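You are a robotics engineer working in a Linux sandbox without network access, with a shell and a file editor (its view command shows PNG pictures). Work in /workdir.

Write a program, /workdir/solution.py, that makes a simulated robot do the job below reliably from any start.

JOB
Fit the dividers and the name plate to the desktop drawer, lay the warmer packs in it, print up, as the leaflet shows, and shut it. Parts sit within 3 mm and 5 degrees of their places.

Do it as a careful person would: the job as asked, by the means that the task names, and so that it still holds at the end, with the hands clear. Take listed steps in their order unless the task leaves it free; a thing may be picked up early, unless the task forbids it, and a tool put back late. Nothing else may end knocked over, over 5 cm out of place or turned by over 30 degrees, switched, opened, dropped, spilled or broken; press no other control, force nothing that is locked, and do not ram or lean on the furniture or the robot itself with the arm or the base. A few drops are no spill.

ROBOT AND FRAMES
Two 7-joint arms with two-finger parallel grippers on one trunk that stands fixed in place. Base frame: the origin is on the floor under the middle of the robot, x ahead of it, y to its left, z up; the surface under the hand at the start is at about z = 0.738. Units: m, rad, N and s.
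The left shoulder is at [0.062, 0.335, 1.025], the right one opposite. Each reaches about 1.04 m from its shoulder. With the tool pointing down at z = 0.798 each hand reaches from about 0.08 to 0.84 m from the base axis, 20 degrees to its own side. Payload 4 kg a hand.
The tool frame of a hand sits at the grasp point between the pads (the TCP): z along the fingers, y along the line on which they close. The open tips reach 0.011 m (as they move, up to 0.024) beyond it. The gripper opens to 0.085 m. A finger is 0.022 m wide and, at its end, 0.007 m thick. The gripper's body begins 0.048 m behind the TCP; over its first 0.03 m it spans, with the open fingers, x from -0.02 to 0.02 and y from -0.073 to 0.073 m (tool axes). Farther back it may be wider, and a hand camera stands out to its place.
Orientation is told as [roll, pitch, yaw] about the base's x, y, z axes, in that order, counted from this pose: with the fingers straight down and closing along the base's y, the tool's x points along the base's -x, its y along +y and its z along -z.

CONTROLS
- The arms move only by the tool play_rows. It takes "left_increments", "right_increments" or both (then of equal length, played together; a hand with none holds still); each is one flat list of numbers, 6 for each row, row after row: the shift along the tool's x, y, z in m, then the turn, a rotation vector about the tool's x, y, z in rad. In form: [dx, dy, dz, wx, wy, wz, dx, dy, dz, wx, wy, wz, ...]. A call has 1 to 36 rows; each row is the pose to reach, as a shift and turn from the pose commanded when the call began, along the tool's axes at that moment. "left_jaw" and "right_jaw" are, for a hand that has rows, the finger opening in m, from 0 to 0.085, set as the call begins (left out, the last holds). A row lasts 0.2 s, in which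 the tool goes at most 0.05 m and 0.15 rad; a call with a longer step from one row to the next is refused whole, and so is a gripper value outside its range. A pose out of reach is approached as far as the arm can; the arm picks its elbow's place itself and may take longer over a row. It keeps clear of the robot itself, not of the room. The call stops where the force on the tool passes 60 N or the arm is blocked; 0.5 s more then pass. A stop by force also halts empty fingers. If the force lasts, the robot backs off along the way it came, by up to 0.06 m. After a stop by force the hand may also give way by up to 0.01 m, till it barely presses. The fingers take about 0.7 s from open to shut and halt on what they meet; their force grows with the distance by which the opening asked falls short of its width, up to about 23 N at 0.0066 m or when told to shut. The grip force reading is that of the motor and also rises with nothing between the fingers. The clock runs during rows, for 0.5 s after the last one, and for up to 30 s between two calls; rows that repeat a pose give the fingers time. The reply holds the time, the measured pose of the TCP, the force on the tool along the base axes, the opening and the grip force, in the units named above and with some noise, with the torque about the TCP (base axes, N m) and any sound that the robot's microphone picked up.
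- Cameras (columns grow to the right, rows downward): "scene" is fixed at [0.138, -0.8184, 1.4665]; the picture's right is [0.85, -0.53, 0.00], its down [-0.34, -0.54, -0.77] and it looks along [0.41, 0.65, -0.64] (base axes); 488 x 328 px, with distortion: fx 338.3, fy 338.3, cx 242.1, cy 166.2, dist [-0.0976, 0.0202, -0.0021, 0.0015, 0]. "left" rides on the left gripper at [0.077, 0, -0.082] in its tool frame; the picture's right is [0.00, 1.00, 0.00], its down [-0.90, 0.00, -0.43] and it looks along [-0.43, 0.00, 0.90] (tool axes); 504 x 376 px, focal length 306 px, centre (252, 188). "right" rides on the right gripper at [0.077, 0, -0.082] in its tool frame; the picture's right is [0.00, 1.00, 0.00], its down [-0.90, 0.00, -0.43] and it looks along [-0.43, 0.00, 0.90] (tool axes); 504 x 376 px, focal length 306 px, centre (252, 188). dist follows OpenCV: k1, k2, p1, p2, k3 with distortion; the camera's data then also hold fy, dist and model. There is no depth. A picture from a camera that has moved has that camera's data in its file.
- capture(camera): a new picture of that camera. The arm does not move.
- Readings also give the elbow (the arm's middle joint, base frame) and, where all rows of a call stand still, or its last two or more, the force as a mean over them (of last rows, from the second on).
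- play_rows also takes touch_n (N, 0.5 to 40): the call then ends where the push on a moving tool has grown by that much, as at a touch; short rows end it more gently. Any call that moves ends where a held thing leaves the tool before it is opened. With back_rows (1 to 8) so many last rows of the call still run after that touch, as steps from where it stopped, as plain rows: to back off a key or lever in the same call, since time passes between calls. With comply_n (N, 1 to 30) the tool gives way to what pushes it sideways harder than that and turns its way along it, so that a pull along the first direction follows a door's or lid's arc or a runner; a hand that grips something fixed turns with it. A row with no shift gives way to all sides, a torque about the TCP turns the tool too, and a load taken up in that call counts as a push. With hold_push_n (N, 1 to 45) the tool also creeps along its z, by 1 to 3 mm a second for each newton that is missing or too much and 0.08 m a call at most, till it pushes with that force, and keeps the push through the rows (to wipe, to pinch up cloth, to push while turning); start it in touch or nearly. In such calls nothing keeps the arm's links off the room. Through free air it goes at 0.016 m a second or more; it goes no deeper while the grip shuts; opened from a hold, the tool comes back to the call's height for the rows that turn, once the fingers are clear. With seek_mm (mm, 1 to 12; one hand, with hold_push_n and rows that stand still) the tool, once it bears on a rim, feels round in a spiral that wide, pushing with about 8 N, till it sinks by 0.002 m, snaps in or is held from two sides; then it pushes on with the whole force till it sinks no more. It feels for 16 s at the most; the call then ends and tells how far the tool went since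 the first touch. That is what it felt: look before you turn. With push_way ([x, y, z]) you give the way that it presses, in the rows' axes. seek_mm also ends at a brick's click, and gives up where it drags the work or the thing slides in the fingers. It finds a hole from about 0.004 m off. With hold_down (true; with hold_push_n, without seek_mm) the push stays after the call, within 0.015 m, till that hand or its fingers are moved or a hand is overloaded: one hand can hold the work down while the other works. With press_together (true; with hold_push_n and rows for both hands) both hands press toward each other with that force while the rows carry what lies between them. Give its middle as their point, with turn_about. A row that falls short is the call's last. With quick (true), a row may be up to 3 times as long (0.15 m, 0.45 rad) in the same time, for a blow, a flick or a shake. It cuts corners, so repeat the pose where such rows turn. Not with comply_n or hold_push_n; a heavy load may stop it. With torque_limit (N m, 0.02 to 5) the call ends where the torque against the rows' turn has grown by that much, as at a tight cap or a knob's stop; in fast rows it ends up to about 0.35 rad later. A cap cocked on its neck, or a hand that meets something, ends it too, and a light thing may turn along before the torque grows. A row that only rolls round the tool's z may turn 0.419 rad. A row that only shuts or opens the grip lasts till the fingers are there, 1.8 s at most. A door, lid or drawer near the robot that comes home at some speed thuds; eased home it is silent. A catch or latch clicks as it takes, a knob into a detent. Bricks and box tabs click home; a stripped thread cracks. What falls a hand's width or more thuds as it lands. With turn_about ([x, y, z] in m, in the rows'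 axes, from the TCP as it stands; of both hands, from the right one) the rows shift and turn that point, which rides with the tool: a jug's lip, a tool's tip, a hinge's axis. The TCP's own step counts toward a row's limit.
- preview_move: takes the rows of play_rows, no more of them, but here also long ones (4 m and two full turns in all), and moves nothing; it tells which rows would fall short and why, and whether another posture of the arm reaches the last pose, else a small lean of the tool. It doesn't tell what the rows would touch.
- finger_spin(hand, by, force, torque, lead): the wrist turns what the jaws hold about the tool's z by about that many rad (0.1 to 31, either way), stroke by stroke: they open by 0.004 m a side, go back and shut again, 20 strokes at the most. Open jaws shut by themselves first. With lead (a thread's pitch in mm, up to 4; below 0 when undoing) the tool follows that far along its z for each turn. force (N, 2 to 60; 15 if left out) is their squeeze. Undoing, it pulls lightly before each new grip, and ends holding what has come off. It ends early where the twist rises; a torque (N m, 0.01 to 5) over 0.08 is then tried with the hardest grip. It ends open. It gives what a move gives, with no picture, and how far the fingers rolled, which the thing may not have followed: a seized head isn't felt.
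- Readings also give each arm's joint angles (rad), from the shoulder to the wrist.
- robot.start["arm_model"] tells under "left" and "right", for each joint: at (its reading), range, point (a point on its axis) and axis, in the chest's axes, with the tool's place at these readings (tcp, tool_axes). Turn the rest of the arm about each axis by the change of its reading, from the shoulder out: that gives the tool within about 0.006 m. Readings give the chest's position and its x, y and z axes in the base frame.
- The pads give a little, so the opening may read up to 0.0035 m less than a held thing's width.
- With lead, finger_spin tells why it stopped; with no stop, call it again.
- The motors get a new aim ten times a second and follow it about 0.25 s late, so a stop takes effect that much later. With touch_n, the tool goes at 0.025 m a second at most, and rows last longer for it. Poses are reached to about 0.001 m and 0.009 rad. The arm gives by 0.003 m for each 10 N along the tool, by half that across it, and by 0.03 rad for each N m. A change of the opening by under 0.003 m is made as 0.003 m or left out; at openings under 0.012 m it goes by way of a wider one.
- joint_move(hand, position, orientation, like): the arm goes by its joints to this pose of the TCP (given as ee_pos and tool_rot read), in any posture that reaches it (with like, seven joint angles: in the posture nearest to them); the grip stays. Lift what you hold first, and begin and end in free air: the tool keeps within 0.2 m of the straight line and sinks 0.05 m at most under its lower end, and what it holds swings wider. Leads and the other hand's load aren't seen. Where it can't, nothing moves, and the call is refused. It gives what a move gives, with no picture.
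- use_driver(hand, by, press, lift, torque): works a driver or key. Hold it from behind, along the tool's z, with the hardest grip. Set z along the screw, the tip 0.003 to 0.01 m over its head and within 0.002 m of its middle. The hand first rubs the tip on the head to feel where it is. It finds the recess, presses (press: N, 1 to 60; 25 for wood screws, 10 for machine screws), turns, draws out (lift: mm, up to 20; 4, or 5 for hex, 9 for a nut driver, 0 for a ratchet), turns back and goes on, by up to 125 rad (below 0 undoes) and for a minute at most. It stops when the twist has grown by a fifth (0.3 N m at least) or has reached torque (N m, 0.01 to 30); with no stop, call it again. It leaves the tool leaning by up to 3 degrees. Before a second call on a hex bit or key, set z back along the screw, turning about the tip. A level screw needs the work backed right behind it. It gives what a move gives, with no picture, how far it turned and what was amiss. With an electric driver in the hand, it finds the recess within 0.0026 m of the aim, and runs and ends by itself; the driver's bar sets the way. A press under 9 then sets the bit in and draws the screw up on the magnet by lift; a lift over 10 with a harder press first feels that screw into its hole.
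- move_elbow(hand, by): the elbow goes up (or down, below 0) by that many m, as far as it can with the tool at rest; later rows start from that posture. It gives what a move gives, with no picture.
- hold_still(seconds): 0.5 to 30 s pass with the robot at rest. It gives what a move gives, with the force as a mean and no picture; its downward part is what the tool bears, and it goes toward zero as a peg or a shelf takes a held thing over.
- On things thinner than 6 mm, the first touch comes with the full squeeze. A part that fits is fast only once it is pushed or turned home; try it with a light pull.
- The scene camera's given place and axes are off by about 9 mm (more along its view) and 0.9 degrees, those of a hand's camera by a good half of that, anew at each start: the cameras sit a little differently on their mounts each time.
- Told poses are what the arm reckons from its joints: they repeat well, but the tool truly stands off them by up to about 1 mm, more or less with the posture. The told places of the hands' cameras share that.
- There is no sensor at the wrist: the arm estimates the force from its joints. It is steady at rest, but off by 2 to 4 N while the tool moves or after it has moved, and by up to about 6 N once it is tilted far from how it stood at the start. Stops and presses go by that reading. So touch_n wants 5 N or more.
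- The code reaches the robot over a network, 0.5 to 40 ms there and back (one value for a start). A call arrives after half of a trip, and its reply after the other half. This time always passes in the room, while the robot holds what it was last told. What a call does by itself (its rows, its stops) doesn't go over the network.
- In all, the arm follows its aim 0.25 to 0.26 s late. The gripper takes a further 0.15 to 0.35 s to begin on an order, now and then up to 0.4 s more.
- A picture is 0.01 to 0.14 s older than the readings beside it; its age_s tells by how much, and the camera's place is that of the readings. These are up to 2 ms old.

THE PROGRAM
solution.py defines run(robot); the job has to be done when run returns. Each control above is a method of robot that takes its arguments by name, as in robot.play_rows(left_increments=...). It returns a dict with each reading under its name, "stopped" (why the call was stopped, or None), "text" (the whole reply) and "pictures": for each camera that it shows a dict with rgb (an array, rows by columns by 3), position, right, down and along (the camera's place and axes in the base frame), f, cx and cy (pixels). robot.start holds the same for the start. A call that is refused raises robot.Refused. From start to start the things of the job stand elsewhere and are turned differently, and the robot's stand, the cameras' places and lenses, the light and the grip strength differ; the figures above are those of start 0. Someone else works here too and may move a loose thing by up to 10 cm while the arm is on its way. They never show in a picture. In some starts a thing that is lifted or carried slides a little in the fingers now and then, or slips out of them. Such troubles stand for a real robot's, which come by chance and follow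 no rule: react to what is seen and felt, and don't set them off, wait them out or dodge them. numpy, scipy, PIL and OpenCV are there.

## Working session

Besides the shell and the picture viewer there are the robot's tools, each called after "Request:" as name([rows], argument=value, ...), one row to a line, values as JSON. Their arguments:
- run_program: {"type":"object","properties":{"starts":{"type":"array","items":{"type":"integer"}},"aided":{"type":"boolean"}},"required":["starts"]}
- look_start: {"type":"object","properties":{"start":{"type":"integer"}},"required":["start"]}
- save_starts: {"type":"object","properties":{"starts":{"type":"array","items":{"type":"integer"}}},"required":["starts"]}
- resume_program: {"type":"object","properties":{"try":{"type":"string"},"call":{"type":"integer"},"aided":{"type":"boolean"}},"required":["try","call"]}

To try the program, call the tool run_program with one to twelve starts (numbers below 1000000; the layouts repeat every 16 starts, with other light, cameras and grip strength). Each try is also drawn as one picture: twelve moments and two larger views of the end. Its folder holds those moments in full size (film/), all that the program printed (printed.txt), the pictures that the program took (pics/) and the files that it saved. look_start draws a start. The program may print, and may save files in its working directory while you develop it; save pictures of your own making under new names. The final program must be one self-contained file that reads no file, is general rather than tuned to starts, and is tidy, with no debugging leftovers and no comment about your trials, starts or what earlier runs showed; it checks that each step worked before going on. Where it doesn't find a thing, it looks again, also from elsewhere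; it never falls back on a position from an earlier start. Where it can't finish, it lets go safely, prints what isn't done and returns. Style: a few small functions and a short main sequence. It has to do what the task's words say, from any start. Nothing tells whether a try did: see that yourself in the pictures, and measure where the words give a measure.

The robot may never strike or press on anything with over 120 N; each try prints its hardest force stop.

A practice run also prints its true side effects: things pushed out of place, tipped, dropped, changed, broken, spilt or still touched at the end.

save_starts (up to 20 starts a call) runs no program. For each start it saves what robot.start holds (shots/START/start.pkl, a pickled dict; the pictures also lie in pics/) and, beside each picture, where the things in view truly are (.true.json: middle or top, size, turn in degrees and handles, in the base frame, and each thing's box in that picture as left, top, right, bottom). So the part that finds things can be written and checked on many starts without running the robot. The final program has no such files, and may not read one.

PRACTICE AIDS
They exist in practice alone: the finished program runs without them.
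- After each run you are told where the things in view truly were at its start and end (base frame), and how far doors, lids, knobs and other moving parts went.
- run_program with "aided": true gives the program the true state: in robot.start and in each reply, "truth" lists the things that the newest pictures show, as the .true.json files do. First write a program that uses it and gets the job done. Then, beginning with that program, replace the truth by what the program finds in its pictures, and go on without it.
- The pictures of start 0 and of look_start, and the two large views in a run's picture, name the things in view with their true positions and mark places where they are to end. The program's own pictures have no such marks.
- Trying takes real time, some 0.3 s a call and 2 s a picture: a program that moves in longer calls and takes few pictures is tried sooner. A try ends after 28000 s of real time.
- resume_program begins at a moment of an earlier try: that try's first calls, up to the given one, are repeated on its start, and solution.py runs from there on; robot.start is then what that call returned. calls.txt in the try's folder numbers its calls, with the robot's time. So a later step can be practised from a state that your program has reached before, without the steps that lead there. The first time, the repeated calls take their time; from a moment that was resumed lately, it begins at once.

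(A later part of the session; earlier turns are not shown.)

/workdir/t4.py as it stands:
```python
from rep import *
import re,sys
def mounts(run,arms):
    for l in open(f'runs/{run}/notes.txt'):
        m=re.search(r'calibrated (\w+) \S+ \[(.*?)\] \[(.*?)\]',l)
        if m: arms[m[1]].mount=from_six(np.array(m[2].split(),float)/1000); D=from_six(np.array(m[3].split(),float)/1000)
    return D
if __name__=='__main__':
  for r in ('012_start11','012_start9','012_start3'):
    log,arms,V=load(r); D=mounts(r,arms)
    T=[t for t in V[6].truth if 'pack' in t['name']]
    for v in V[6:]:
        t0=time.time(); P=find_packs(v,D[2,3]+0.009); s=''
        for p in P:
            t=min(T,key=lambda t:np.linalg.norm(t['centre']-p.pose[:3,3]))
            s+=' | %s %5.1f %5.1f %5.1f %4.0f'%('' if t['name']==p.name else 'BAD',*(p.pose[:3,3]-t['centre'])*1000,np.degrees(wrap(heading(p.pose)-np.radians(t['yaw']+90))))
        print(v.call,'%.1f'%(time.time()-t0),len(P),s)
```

Request:
run_program(starts=[4,9,10,11,12,13,14,15], aided=true)

```text
start 4: the program ran to its end; ended at 576 s after 354 calls; force stops 0; side effects: none; picture: runs/018_start4/film.png
truly, at the start (base frame, m): long divider middle [0.541, 0.336, 0.761], turned 17.0 degrees; short divider middle [0.454, 0.347, 0.761], turned 17.0 degrees; short divider middle [0.444, 0.38, 0.761], turned 17.0 degrees; short divider middle [0.434, 0.414, 0.761], turned 17.0 degrees; name plate middle [0.583, 0.442, 0.763], turned -73.0 degrees; foot warmer pack middle [0.508, -0.24, 0.755], turned -71.0 degrees; foot warmer pack middle [0.62, -0.299, 0.755], turned -72.0 degrees; foot warmer pack middle [0.709, -0.274, 0.755], turned 109.0 degrees; foot warmer pack middle [0.773, -0.165, 0.755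], turned -70.0 degrees; hand warmer pack middle [0.532, -0.324, 0.755], turned -78.0 degrees; hand warmer pack middle [0.596, -0.215, 0.755], turned 104.0 degrees; hand warmer pack middle [0.685, -0.19, 0.755], turned -77.0 degrees; hand warmer pack middle [0.797, -0.249, 0.755], turned -76.0 degrees; desktop drawer middle [0.486, 0.057, 0.767], slid to 0.2 (shut 0.0, open 0.2); desktop drawer unit middle [0.719, 0.117, 0.775], turned -76.0 degrees; divider tray middle [0.524, 0.393, 0.748], turned -73.0 degrees
truly, at the end (base frame, m): long divider middle [0.52, 0.067, 0.772], turned -76.0 degrees; short divider middle [0.498, 0.154, 0.772], turned 14.0 degrees; short divider middle [0.52, 0.067, 0.772], turned 14.0 degrees; short divider middle [0.543, -0.021, 0.772], turned 14.0 degrees; name plate middle [0.584, 0.441, 0.763], turned -73.0 degrees; foot warmer pack middle [0.603, -0.052, 0.766], turned -76.0 degrees; foot warmer pack middle [0.579, 0.035, 0.766], turned -76.0 degrees; foot warmer pack middle [0.558, 0.123, 0.766], turned 104.0 degrees; foot warmer pack middle [0.534, 0.21, 0.766], turned -76.0 degrees; hand warmer pack middle [0.507, -0.077, 0.766], turned -76.0 degrees; hand warmer pack middle [0.485, 0.012, 0.766], turned 105.0 degrees; hand warmer pack middle [0.463, 0.099, 0.766], turned -75.0 degrees; hand warmer pack middle [0.441, 0.186, 0.766], turned -76.0 degrees; divider tray middle [0.524, 0.393, 0.748], turned -73.0 degrees; desktop drawer middle [0.486, 0.057, 0.767], slid to 0.1999 (shut 0.0, open 0.2); desktop drawer unit middle [0.719, 0.117, 0.775], turned -76.0 degrees
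truly, parts that move: desktop drawer slides from 0 (shut) to 200 (open) mm: 200 at the start, 199.9 to 200 on the way, 199.9 at the end

start 9: the program ran to its end; ended at 325 s after 193 calls; force stops 0; side effects: none; picture: runs/018_start9/film.png
truly, at the start (base frame, m): long divider middle [0.678, 0.258, 0.754], turned -8.0 degrees; short divider middle [0.603, 0.303, 0.754], turned -8.0 degrees; short divider middle [0.608, 0.338, 0.754], turned -8.0 degrees; short divider middle [0.612, 0.373, 0.754], turned -8.0 degrees; name plate middle [0.759, 0.338, 0.756], turned -98.0 degrees; foot warmer pack middle [0.414, -0.236, 0.748], turned -98.0 degrees; foot warmer pack middle [0.487, -0.34, 0.748], turned -99.0 degrees; foot warmer pack middle [0.577, -0.358, 0.748], turned 82.0 degrees; foot warmer pack middle [0.789, -0.298, 0.742], turned 167.0 degrees; hand warmer pack middle [0.397, -0.322, 0.748], turned -105.0 degrees; hand warmer pack middle [0.504, -0.254, 0.748], turned 77.0 degrees; hand warmer pack middle [0.594, -0.272, 0.748], turned -104.0 degrees; hand warmer pack middle [0.794, -0.436, 0.742], turned 6.0 degrees; desktop drawer middle [0.522, 0.02, 0.76], slid to 0.1908 (shut 0.0, open 0.2); warmer tray middle [0.541, -0.306, 0.737], turned -101.0 degrees
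truly, at the end (base frame, m): long divider middle [0.548, 0.016, 0.765], turned -100.0 degrees; short divider middle [0.563, 0.104, 0.765], turned -10.0 degrees; short divider middle [0.548, 0.015, 0.765], turned -10.0 degrees; short divider middle [0.532, -0.073, 0.765], turned -10.0 degrees; name plate middle [0.759, 0.338, 0.756], turned -98.0 degrees; foot warmer pack middle [0.414, -0.236, 0.748], turned -98.0 degrees; foot warmer pack middle [0.6, 0.037, 0.759], turned -100.0 degrees; foot warmer pack middle [0.619, 0.141, 0.759], turned 80.0 degrees; foot warmer pack middle [0.789, -0.298, 0.742], turned 167.0 degrees; hand warmer pack middle [0.397, -0.322, 0.748], turned -105.0 degrees; hand warmer pack middle [0.504, -0.254, 0.748], turned 77.0 degrees; hand warmer pack middle [0.794, -0.436, 0.742], turned 6.0 degrees; desktop drawer middle [0.513, 0.021, 0.76], slid to 0.1999 (shut 0.0, open 0.2); desktop drawer unit middle [0.751, -0.02, 0.768], turned -100.0 degrees; divider tray middle [0.686, 0.319, 0.741], turned -98.0 degrees; warmer tray middle [0.541, -0.306, 0.737], turned -101.0 degrees
truly, parts that move: desktop drawer slides from 0 (shut) to 200 (open) mm: 190.8 at the start, 190.8 to 200 on the way, 199.9 at the end

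start 10: the program ran to its end; ended at 406 s after 243 calls; force stops 0; side effects: none; picture: runs/018_start10/film.png
truly, at the start (base frame, m): long divider middle [0.601, 0.25, 0.764], turned -9.0 degrees; short divider middle [0.528, 0.297, 0.764], turned -9.0 degrees; short divider middle [0.533, 0.332, 0.764], turned -9.0 degrees; short divider middle [0.539, 0.366, 0.764], turned -9.0 degrees; name plate middle [0.684, 0.328, 0.766], turned -99.0 degrees; foot warmer pack middle [0.392, -0.274, 0.758], turned -93.0 degrees; foot warmer pack middle [0.474, -0.372, 0.758], turned -94.0 degrees; foot warmer pack middle [0.565, -0.382, 0.758], turned 87.0 degrees; foot warmer pack middle [0.666, -0.304, 0.758], turned -92.0 degrees; hand warmer pack middle [0.382, -0.362, 0.758], turned -100.0 degrees; hand warmer pack middle [0.483, -0.284, 0.758], turned 82.0 degrees; hand warmer pack middle [0.575, -0.294, 0.758], turned -99.0 degrees; hand warmer pack middle [0.669, -0.377, 0.758], turned 84.0 degrees; desktop drawer middle [0.487, 0.001, 0.769], slid to 0.1928 (shut 0.0, open 0.2); warmer tray middle [0.524, -0.333, 0.747], turned -96.0 degrees; divider tray middle [0.611, 0.309, 0.751], turned -99.0 degrees
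truly, at the end (base frame, m): long divider middle [0.521, -0.003, 0.775], turned -97.0 degrees; short divider middle [0.532, 0.087, 0.775], turned -7.0 degrees; short divider middle [0.521, -0.003, 0.775], turned -7.0 degrees; short divider middle [0.51, -0.092, 0.775], turned -7.0 degrees; foot warmer pack middle [0.392, -0.274, 0.758], turned -93.0 degrees; foot warmer pack middle [0.561, -0.053, 0.769], turned -97.0 degrees; foot warmer pack middle [0.575, 0.036, 0.769], turned 83.0 degrees; foot warmer pack middle [0.586, 0.125, 0.769], turned -97.0 degrees; hand warmer pack middle [0.382, -0.362, 0.758], turned -100.0 degrees; hand warmer pack middle [0.483, -0.284, 0.758], turned 82.0 degrees; hand warmer pack middle [0.575, -0.294, 0.758], turned -99.0 degrees; hand warmer pack middle [0.669, -0.38, 0.758], turned 84.0 degrees; warmer tray middle [0.524, -0.333, 0.747], turned -96.0 degrees; divider tray middle [0.61, 0.306, 0.751], turned -99.0 degrees
truly, parts that move: desktop drawer slides from 0 (shut) to 200 (open) mm: 192.8 at the start, 192.8 to 200 on the way, 194.3 at the end

start 11: the program ran to its end; ended at 438 s after 264 calls; force stops 0; side effects: none; picture: runs/018_start11/film.png
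truly, at the start (base frame, m): long divider middle [0.623, 0.322, 0.765], turned -14.0 degrees; short divider middle [0.555, 0.376, 0.765], turned -14.0 degrees; short divider middle [0.563, 0.41, 0.765], turned -14.0 degrees; short divider middle [0.572, 0.444, 0.765], turned -14.0 degrees; foot warmer pack middle [0.389, -0.215, 0.759], turned -93.0 degrees; foot warmer pack middle [0.472, -0.312, 0.759], turned -94.0 degrees; foot warmer pack middle [0.564, -0.321, 0.759], turned 87.0 degrees; foot warmer pack middle [0.664, -0.243, 0.759], turned -92.0 degrees; hand warmer pack middle [0.381, -0.303, 0.759], turned -100.0 degrees; hand warmer pack middle [0.481, -0.225, 0.759], turned 82.0 degrees; hand warmer pack middle [0.573, -0.234, 0.759], turned -99.0 degrees; hand warmer pack middle [0.752, -0.356, 0.756], turned -139.0 degrees; warmer tray middle [0.522, -0.273, 0.748], turned -96.0 degrees; desktop drawer middle [0.507, 0.062, 0.771], slid to 0.1783 (shut 0.0, open 0.2); desktop drawer unit middle [0.724, 0.031, 0.779], turned -98.0 degrees
truly, at the end (base frame, m): long divider middle [0.521, 0.06, 0.776], turned -98.0 degrees; short divider middle [0.533, 0.149, 0.776], turned -8.0 degrees; short divider middle [0.52, 0.06, 0.776], turned -8.0 degrees; short divider middle [0.508, -0.029, 0.776], turned -8.0 degrees; foot warmer pack middle [0.55, -0.081, 0.77], turned -98.0 degrees; foot warmer pack middle [0.562, 0.009, 0.77], turned -98.0 degrees; foot warmer pack middle [0.576, 0.098, 0.77], turned 82.0 degrees; foot warmer pack middle [0.588, 0.188, 0.77], turned -98.0 degrees; hand warmer pack middle [0.381, -0.303, 0.759], turned -100.0 degrees; hand warmer pack middle [0.481, -0.225, 0.759], turned 82.0 degrees; hand warmer pack middle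 [0.572, -0.234, 0.759], turned -99.0 degrees; hand warmer pack middle [0.787, -0.353, 0.753], turned -166.0 degrees; warmer tray middle [0.522, -0.273, 0.748], turned -96.0 degrees; drawer leaflet middle [0.968, -0.093, 0.876], turned -88.0 degrees; divider tray middle [0.638, 0.38, 0.752], turned -104.0 degrees; desktop drawer unit middle [0.724, 0.031, 0.779], turned -98.0 degrees
truly, parts that move: desktop drawer slides from 0 (shut) to 200 (open) mm: 178.3 at the start, 178.3 to 200 on the way, 200 at the end

start 12: the program ran to its end; ended at 684 s after 411 calls; force stops 0; side effects: none; picture: runs/018_start12/film.png
truly, at the start (base frame, m): long divider middle [0.592, 0.322, 0.769], turned 3.0 degrees; short divider middle [0.51, 0.354, 0.769], turned 3.0 degrees; short divider middle [0.509, 0.389, 0.769], turned 3.0 degrees; short divider middle [0.507, 0.424, 0.769], turned 3.0 degrees; name plate middle [0.658, 0.415, 0.771], turned -87.0 degrees; foot warmer pack middle [0.469, -0.246, 0.763], turned -87.0 degrees; foot warmer pack middle [0.562, -0.333, 0.763], turned -88.0 degrees; foot warmer pack middle [0.654, -0.333, 0.763], turned 93.0 degrees; foot warmer pack middle [0.745, -0.244, 0.763], turned -86.0 degrees; hand warmer pack middle [0.47, -0.334, 0.763], turned -94.0 degrees; hand warmer pack middle [0.561, -0.245, 0.763], turned 88.0 degrees; hand warmer pack middle [0.653, -0.245, 0.763], turned -93.0 degrees; hand warmer pack middle [0.746, -0.332, 0.763], turned -92.0 degrees; desktop drawer middle [0.529, 0.043, 0.775], slid to 0.1858 (shut 0.0, open 0.2); warmer tray middle [0.608, -0.289, 0.752], turned -90.0 degrees; divider tray middle [0.589, 0.382, 0.756], turned -87.0 degrees
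truly, at the end (base frame, m): long divider middle [0.75, 0.047, 0.78], turned -89.0 degrees; short divider middle [0.748, 0.138, 0.78], turned 1.0 degrees; short divider middle [0.75, 0.047, 0.78], turned 1.0 degrees; short divider middle [0.752, -0.043, 0.78], turned 1.0 degrees; name plate middle [0.636, -0.075, 0.791], turned 91.0 degrees; foot warmer pack middle [0.802, -0.086, 0.774], turned -89.0 degrees; foot warmer pack middle [0.801, 0.003, 0.774], turned -89.0 degrees; foot warmer pack middle [0.798, 0.094, 0.774], turned 91.0 degrees; hand warmer pack middle [0.705, -0.089, 0.774], turned -89.0 degrees; hand warmer pack middle [0.705, 0.002, 0.774], turned 91.0 degrees; hand warmer pack middle [0.702, 0.091, 0.774], turned -89.0 degrees; divider tray middle [0.589, 0.382, 0.756], turned -87.0 degrees; warmer tray middle [0.608, -0.289, 0.752], turned -90.0 degrees
truly, parts that move: desktop drawer slides from 0 (shut) to 200 (open) mm: 185.8 at the start, -0 to 200 on the way, -0 at the end

start 13: the program ran to its end; ended at 522 s after 320 calls; force stops 0; side effects: none; picture: runs/018_start13/film.png
truly, at the start (base frame, m): long divider middle [0.636, 0.312, 0.762], turned 8.0 degrees; short divider middle [0.552, 0.336, 0.762], turned 8.0 degrees; short divider middle [0.548, 0.37, 0.762], turned 8.0 degrees; short divider middle [0.543, 0.405, 0.762], turned 8.0 degrees; name plate middle [0.694, 0.41, 0.764], turned -82.0 degrees; foot warmer pack middle [0.454, -0.263, 0.756], turned -88.0 degrees; foot warmer pack middle [0.544, -0.352, 0.756], turned -89.0 degrees; foot warmer pack middle [0.636, -0.354, 0.756], turned 92.0 degrees; foot warmer pack middle [0.73, -0.268, 0.756], turned -87.0 degrees; hand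 warmer pack middle [0.452, -0.351, 0.756], turned -95.0 degrees; hand warmer pack middle [0.546, -0.264, 0.756], turned 87.0 degrees; hand warmer pack middle [0.638, -0.266, 0.756], turned -94.0 degrees; hand warmer pack middle [0.728, -0.356, 0.756], turned -93.0 degrees; warmer tray middle [0.591, -0.309, 0.745], turned -91.0 degrees; desktop drawer middle [0.524, 0.01, 0.768], slid to 0.1849 (shut 0.0, open 0.2)
truly, at the end (base frame, m): long divider middle [0.545, 0.01, 0.773], turned -91.0 degrees; short divider middle [0.546, 0.099, 0.773], turned -1.0 degrees; short divider middle [0.545, 0.01, 0.773], turned -1.0 degrees; short divider middle [0.544, -0.08, 0.773], turned -1.0 degrees; name plate middle [0.694, 0.41, 0.764], turned -82.0 degrees; foot warmer pack middle [0.591, -0.126, 0.767], turned -91.0 degrees; foot warmer pack middle [0.592, -0.036, 0.767], turned -91.0 degrees; foot warmer pack middle [0.595, 0.144, 0.767], turned -91.0 degrees; hand warmer pack middle [0.509, -0.344, 0.756], turned -94.0 degrees; hand warmer pack middle [0.546, -0.264, 0.756], turned 87.0 degrees; hand warmer pack middle [0.498, 0.056, 0.767], turned -91.0 degrees; warmer tray middle [0.591, -0.309, 0.745], turned -91.0 degrees; desktop drawer middle [0.509, 0.01, 0.768], slid to 0.2 (shut 0.0, open 0.2); divider tray middle [0.628, 0.371, 0.749], turned -82.0 degrees; desktop drawer unit middle [0.75, 0.006, 0.776], turned -91.0 degrees
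truly, parts that move: desktop drawer slides from 0 (shut) to 200 (open) mm: 184.9 at the start, 184.9 to 200 on the way, 200 at the end

start 14: the program ran to its end; ended at 229 s after 135 calls; force stops 0; side effects: none; picture: runs/018_start14/film.png
truly, at the start (base frame, m): long divider middle [0.565, 0.299, 0.757], turned -1.0 degrees; short divider middle [0.486, 0.337, 0.757], turned -1.0 degrees; short divider middle [0.487, 0.372, 0.757], turned -1.0 degrees; short divider middle [0.487, 0.407, 0.757], turned -1.0 degrees; name plate middle [0.637, 0.388, 0.759], turned -91.0 degrees; foot warmer pack middle [0.491, -0.3, 0.751], turned -81.0 degrees; foot warmer pack middle [0.592, -0.378, 0.751], turned -82.0 degrees; foot warmer pack middle [0.683, -0.368, 0.751], turned 99.0 degrees; foot warmer pack middle [0.766, -0.271, 0.751], turned -80.0 degrees; hand warmer pack middle [0.5, -0.387, 0.751], turned -88.0 degrees; hand warmer pack middle [0.583, -0.29, 0.751], turned 94.0 degrees; hand warmer pack middle [0.674, -0.281, 0.751], turned -87.0 degrees; hand warmer pack middle [0.775, -0.359, 0.751], turned -86.0 degrees; warmer tray middle [0.633, -0.329, 0.74], turned -84.0 degrees; desktop drawer middle [0.502, 0.001, 0.763], slid to 0.1957 (shut 0.0, open 0.2); divider tray middle [0.566, 0.359, 0.744], turned -91.0 degrees
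truly, at the end (base frame, m): long divider middle [0.533, 0.006, 0.768], turned -82.0 degrees; short divider middle [0.52, 0.095, 0.768], turned 8.0 degrees; short divider middle [0.532, 0.005, 0.768], turned 8.0 degrees; short divider middle [0.485, 0.406, 0.757], turned -1.0 degrees; name plate middle [0.637, 0.387, 0.759], turned -91.0 degrees; foot warmer pack middle [0.491, -0.3, 0.751], turned -81.0 degrees; foot warmer pack middle [0.592, -0.378, 0.751], turned -82.0 degrees; foot warmer pack middle [0.683, -0.368, 0.751], turned 99.0 degrees; foot warmer pack middle [0.766, -0.271, 0.751], turned -80.0 degrees; hand warmer pack middle [0.5, -0.387, 0.751], turned -88.0 degrees; hand warmer pack middle [0.583, -0.29, 0.751], turned 94.0 degrees; hand warmer pack middle [0.674, -0.281, 0.751], turned -87.0 degrees; hand warmer pack middle [0.775, -0.359, 0.751], turned -86.0 degrees; divider tray middle [0.566, 0.359, 0.744], turned -91.0 degrees; warmer tray middle [0.633, -0.329, 0.74], turned -84.0 degrees; desktop drawer middle [0.497, 0.0, 0.763], slid to 0.2 (shut 0.0, open 0.2)
truly, parts that move: desktop drawer slides from 0 (shut) to 200 (open) mm: 195.7 at the start, 195.7 to 200 on the way, 200 at the end

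start 15: the program ran to its end; ended at 623 s after 383 calls; force stops 0; side effects: none; picture: runs/018_start15/film.png
truly, at the start (base frame, m): long divider middle [0.718, 0.28, 0.765], turned -15.0 degrees; short divider middle [0.65, 0.335, 0.765], turned -15.0 degrees; short divider middle [0.659, 0.369, 0.765], turned -15.0 degrees; short divider middle [0.669, 0.402, 0.765], turned -15.0 degrees; name plate middle [0.809, 0.348, 0.767], turned -105.0 degrees; foot warmer pack middle [0.436, -0.201, 0.759], turned -102.0 degrees; foot warmer pack middle [0.501, -0.31, 0.759], turned -103.0 degrees; foot warmer pack middle [0.59, -0.334, 0.759], turned 78.0 degrees; foot warmer pack middle [0.702, -0.274, 0.759], turned -101.0 degrees; hand warmer pack middle [0.412, -0.286, 0.759], turned -109.0 degrees; hand warmer pack middle [0.524, -0.225, 0.759], turned 73.0 degrees; hand warmer pack middle [0.613, -0.249, 0.759], turned -108.0 degrees; hand warmer pack middle [0.679, -0.359, 0.759], turned -107.0 degrees; warmer tray middle [0.557, -0.28, 0.748], turned -105.0 degrees; desktop drawer middle [0.563, 0.05, 0.771], slid to 0.1889 (shut 0.0, open 0.2); divider tray middle [0.734, 0.338, 0.752], turned -105.0 degrees
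truly, at the end (base frame, m): long divider middle [0.588, 0.045, 0.776], turned -104.0 degrees; short divider middle [0.609, 0.131, 0.776], turned -14.0 degrees; short divider middle [0.587, 0.044, 0.776], turned -14.0 degrees; short divider middle [0.566, -0.043, 0.776], turned -14.0 degrees; name plate middle [0.431, -0.028, 0.745], turned 72.0 degrees; foot warmer pack middle [0.603, -0.099, 0.77], turned -104.0 degrees; foot warmer pack middle [0.624, -0.011, 0.77], turned -104.0 degrees; foot warmer pack middle [0.645, 0.077, 0.77], turned 77.0 degrees; foot warmer pack middle [0.667, 0.165, 0.77], turned -104.0 degrees; hand warmer pack middle [0.509, -0.075, 0.77], turned -104.0 degrees; hand warmer pack middle [0.531, 0.012, 0.77], turned 76.0 degrees; hand warmer pack middle [0.552, 0.099, 0.77], turned -104.0 degrees; hand warmer pack middle [0.573, 0.188, 0.77], turned -104.0 degrees; desktop drawer middle [0.553, 0.052, 0.771], slid to 0.1999 (shut 0.0, open 0.2); warmer tray middle [0.557, -0.28, 0.748], turned -105.0 degrees; desktop drawer unit middle [0.787, -0.004, 0.779], turned -104.0 degrees
truly, parts that move: desktop drawer slides from 0 (shut) to 200 (open) mm: 188.9 at the start, 188.9 to 200 on the way, 199.9 at the end
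```

```bash
cd /workdir && python ev.py
```

```text
018_start4 calls 355 placed 12 worst foot warmer pack [2.5 0.9 0.1] yaw 1 tilt 1 open 0.1999
   354 travel>rise>move: stopped in row 4 (left hand): the held thing left the tool; the commanded pose is now the measured one
    355 RETRY fit_part it slipped out of the fingers
    355 CRASH NameError("name 'contextlib' is not defined") run>run>run>persist>let_go 1079
018_start9 calls 194 placed 5 worst long divider [-0.1  1.1  0.1] yaw 0 tilt 0 open 0.2000
   193 lay_pack>travel>move: stopped in row 15 (right hand): the held thing left the tool; the commanded pose is now the measured one
    194 RETRY lay_pack it slipped out of the fingers
    194 CRASH NameError("name 'contextlib' is not defined") run>run>run>persist>let_go 1079
018_start10 calls 244 placed 7 worst foot warmer pack [-1.6 -0.   1.1] yaw 0 tilt 0 open 0.1943
    244 RETRY lay_pack the drawer does not go all the way
    244 CRASH NameError("name 'contextlib' is not defined") run>run>run>persist>let_go 1079
018_start11 calls 265 placed 8 worst foot warmer pack [1.5 0.5 0.1] yaw 0 tilt 0 open 0.2000
   264 travel>rise>move: stopped in row 5 (right hand): the held thing left the tool; the commanded pose is now the measured one
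    265 RETRY lay_pack it slipped out of the fingers
    265 CRASH NameError("name 'contextlib' is not defined") run>run>run>persist>let_go 1079
018_start12 calls 412 placed 13 worst hand warmer pack [2.1 0.2 0.1] yaw 0 tilt 0 open -0.0000
018_start13 calls 321 placed 10 worst hand warmer pack [1.3 0.8 0.1] yaw 0 tilt 1 open 0.2000
    321 RETRY lay_pack the hand warmer pack is not where it was
    321 CRASH NameError("name 'contextlib' is not defined") run>run>run>persist>let_go 1079
018_start14 calls 136 placed 3 worst long divider [1.1 0.9 0.1] yaw 0 tilt 0 open 0.2000
   135 fit_part>take>slide: stopped in row 5 (left hand): the held thing left the tool; the commanded pose is now the measured one
    136 RETRY fit_part it slipped out of the fingers
    136 CRASH NameError("name 'contextlib' is not defined") run>run>run>persist>let_go 1079
018_start15 calls 384 placed 13 worst name plate [ 1.  -0.2 43.1] yaw 1 tilt 2 open 0.1999
   376 fit_part>insert>slide: stopped in row 6 (left hand): the force on the tool changed by as much as was asked; the commanded pose now lies on the row's line, as far along as the tool got
   377 fit_part>insert>slide: stopped in row 5 (left hand): the force on the tool changed by as much as was asked; the commanded pose now lies on the row's line, as far along as the tool got
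    384 RETRY fit_part the name plate does not sit in its place
    384 CRASH NameError("name 'contextlib' is not defined") run>run>run>persist>let_go 1079
```

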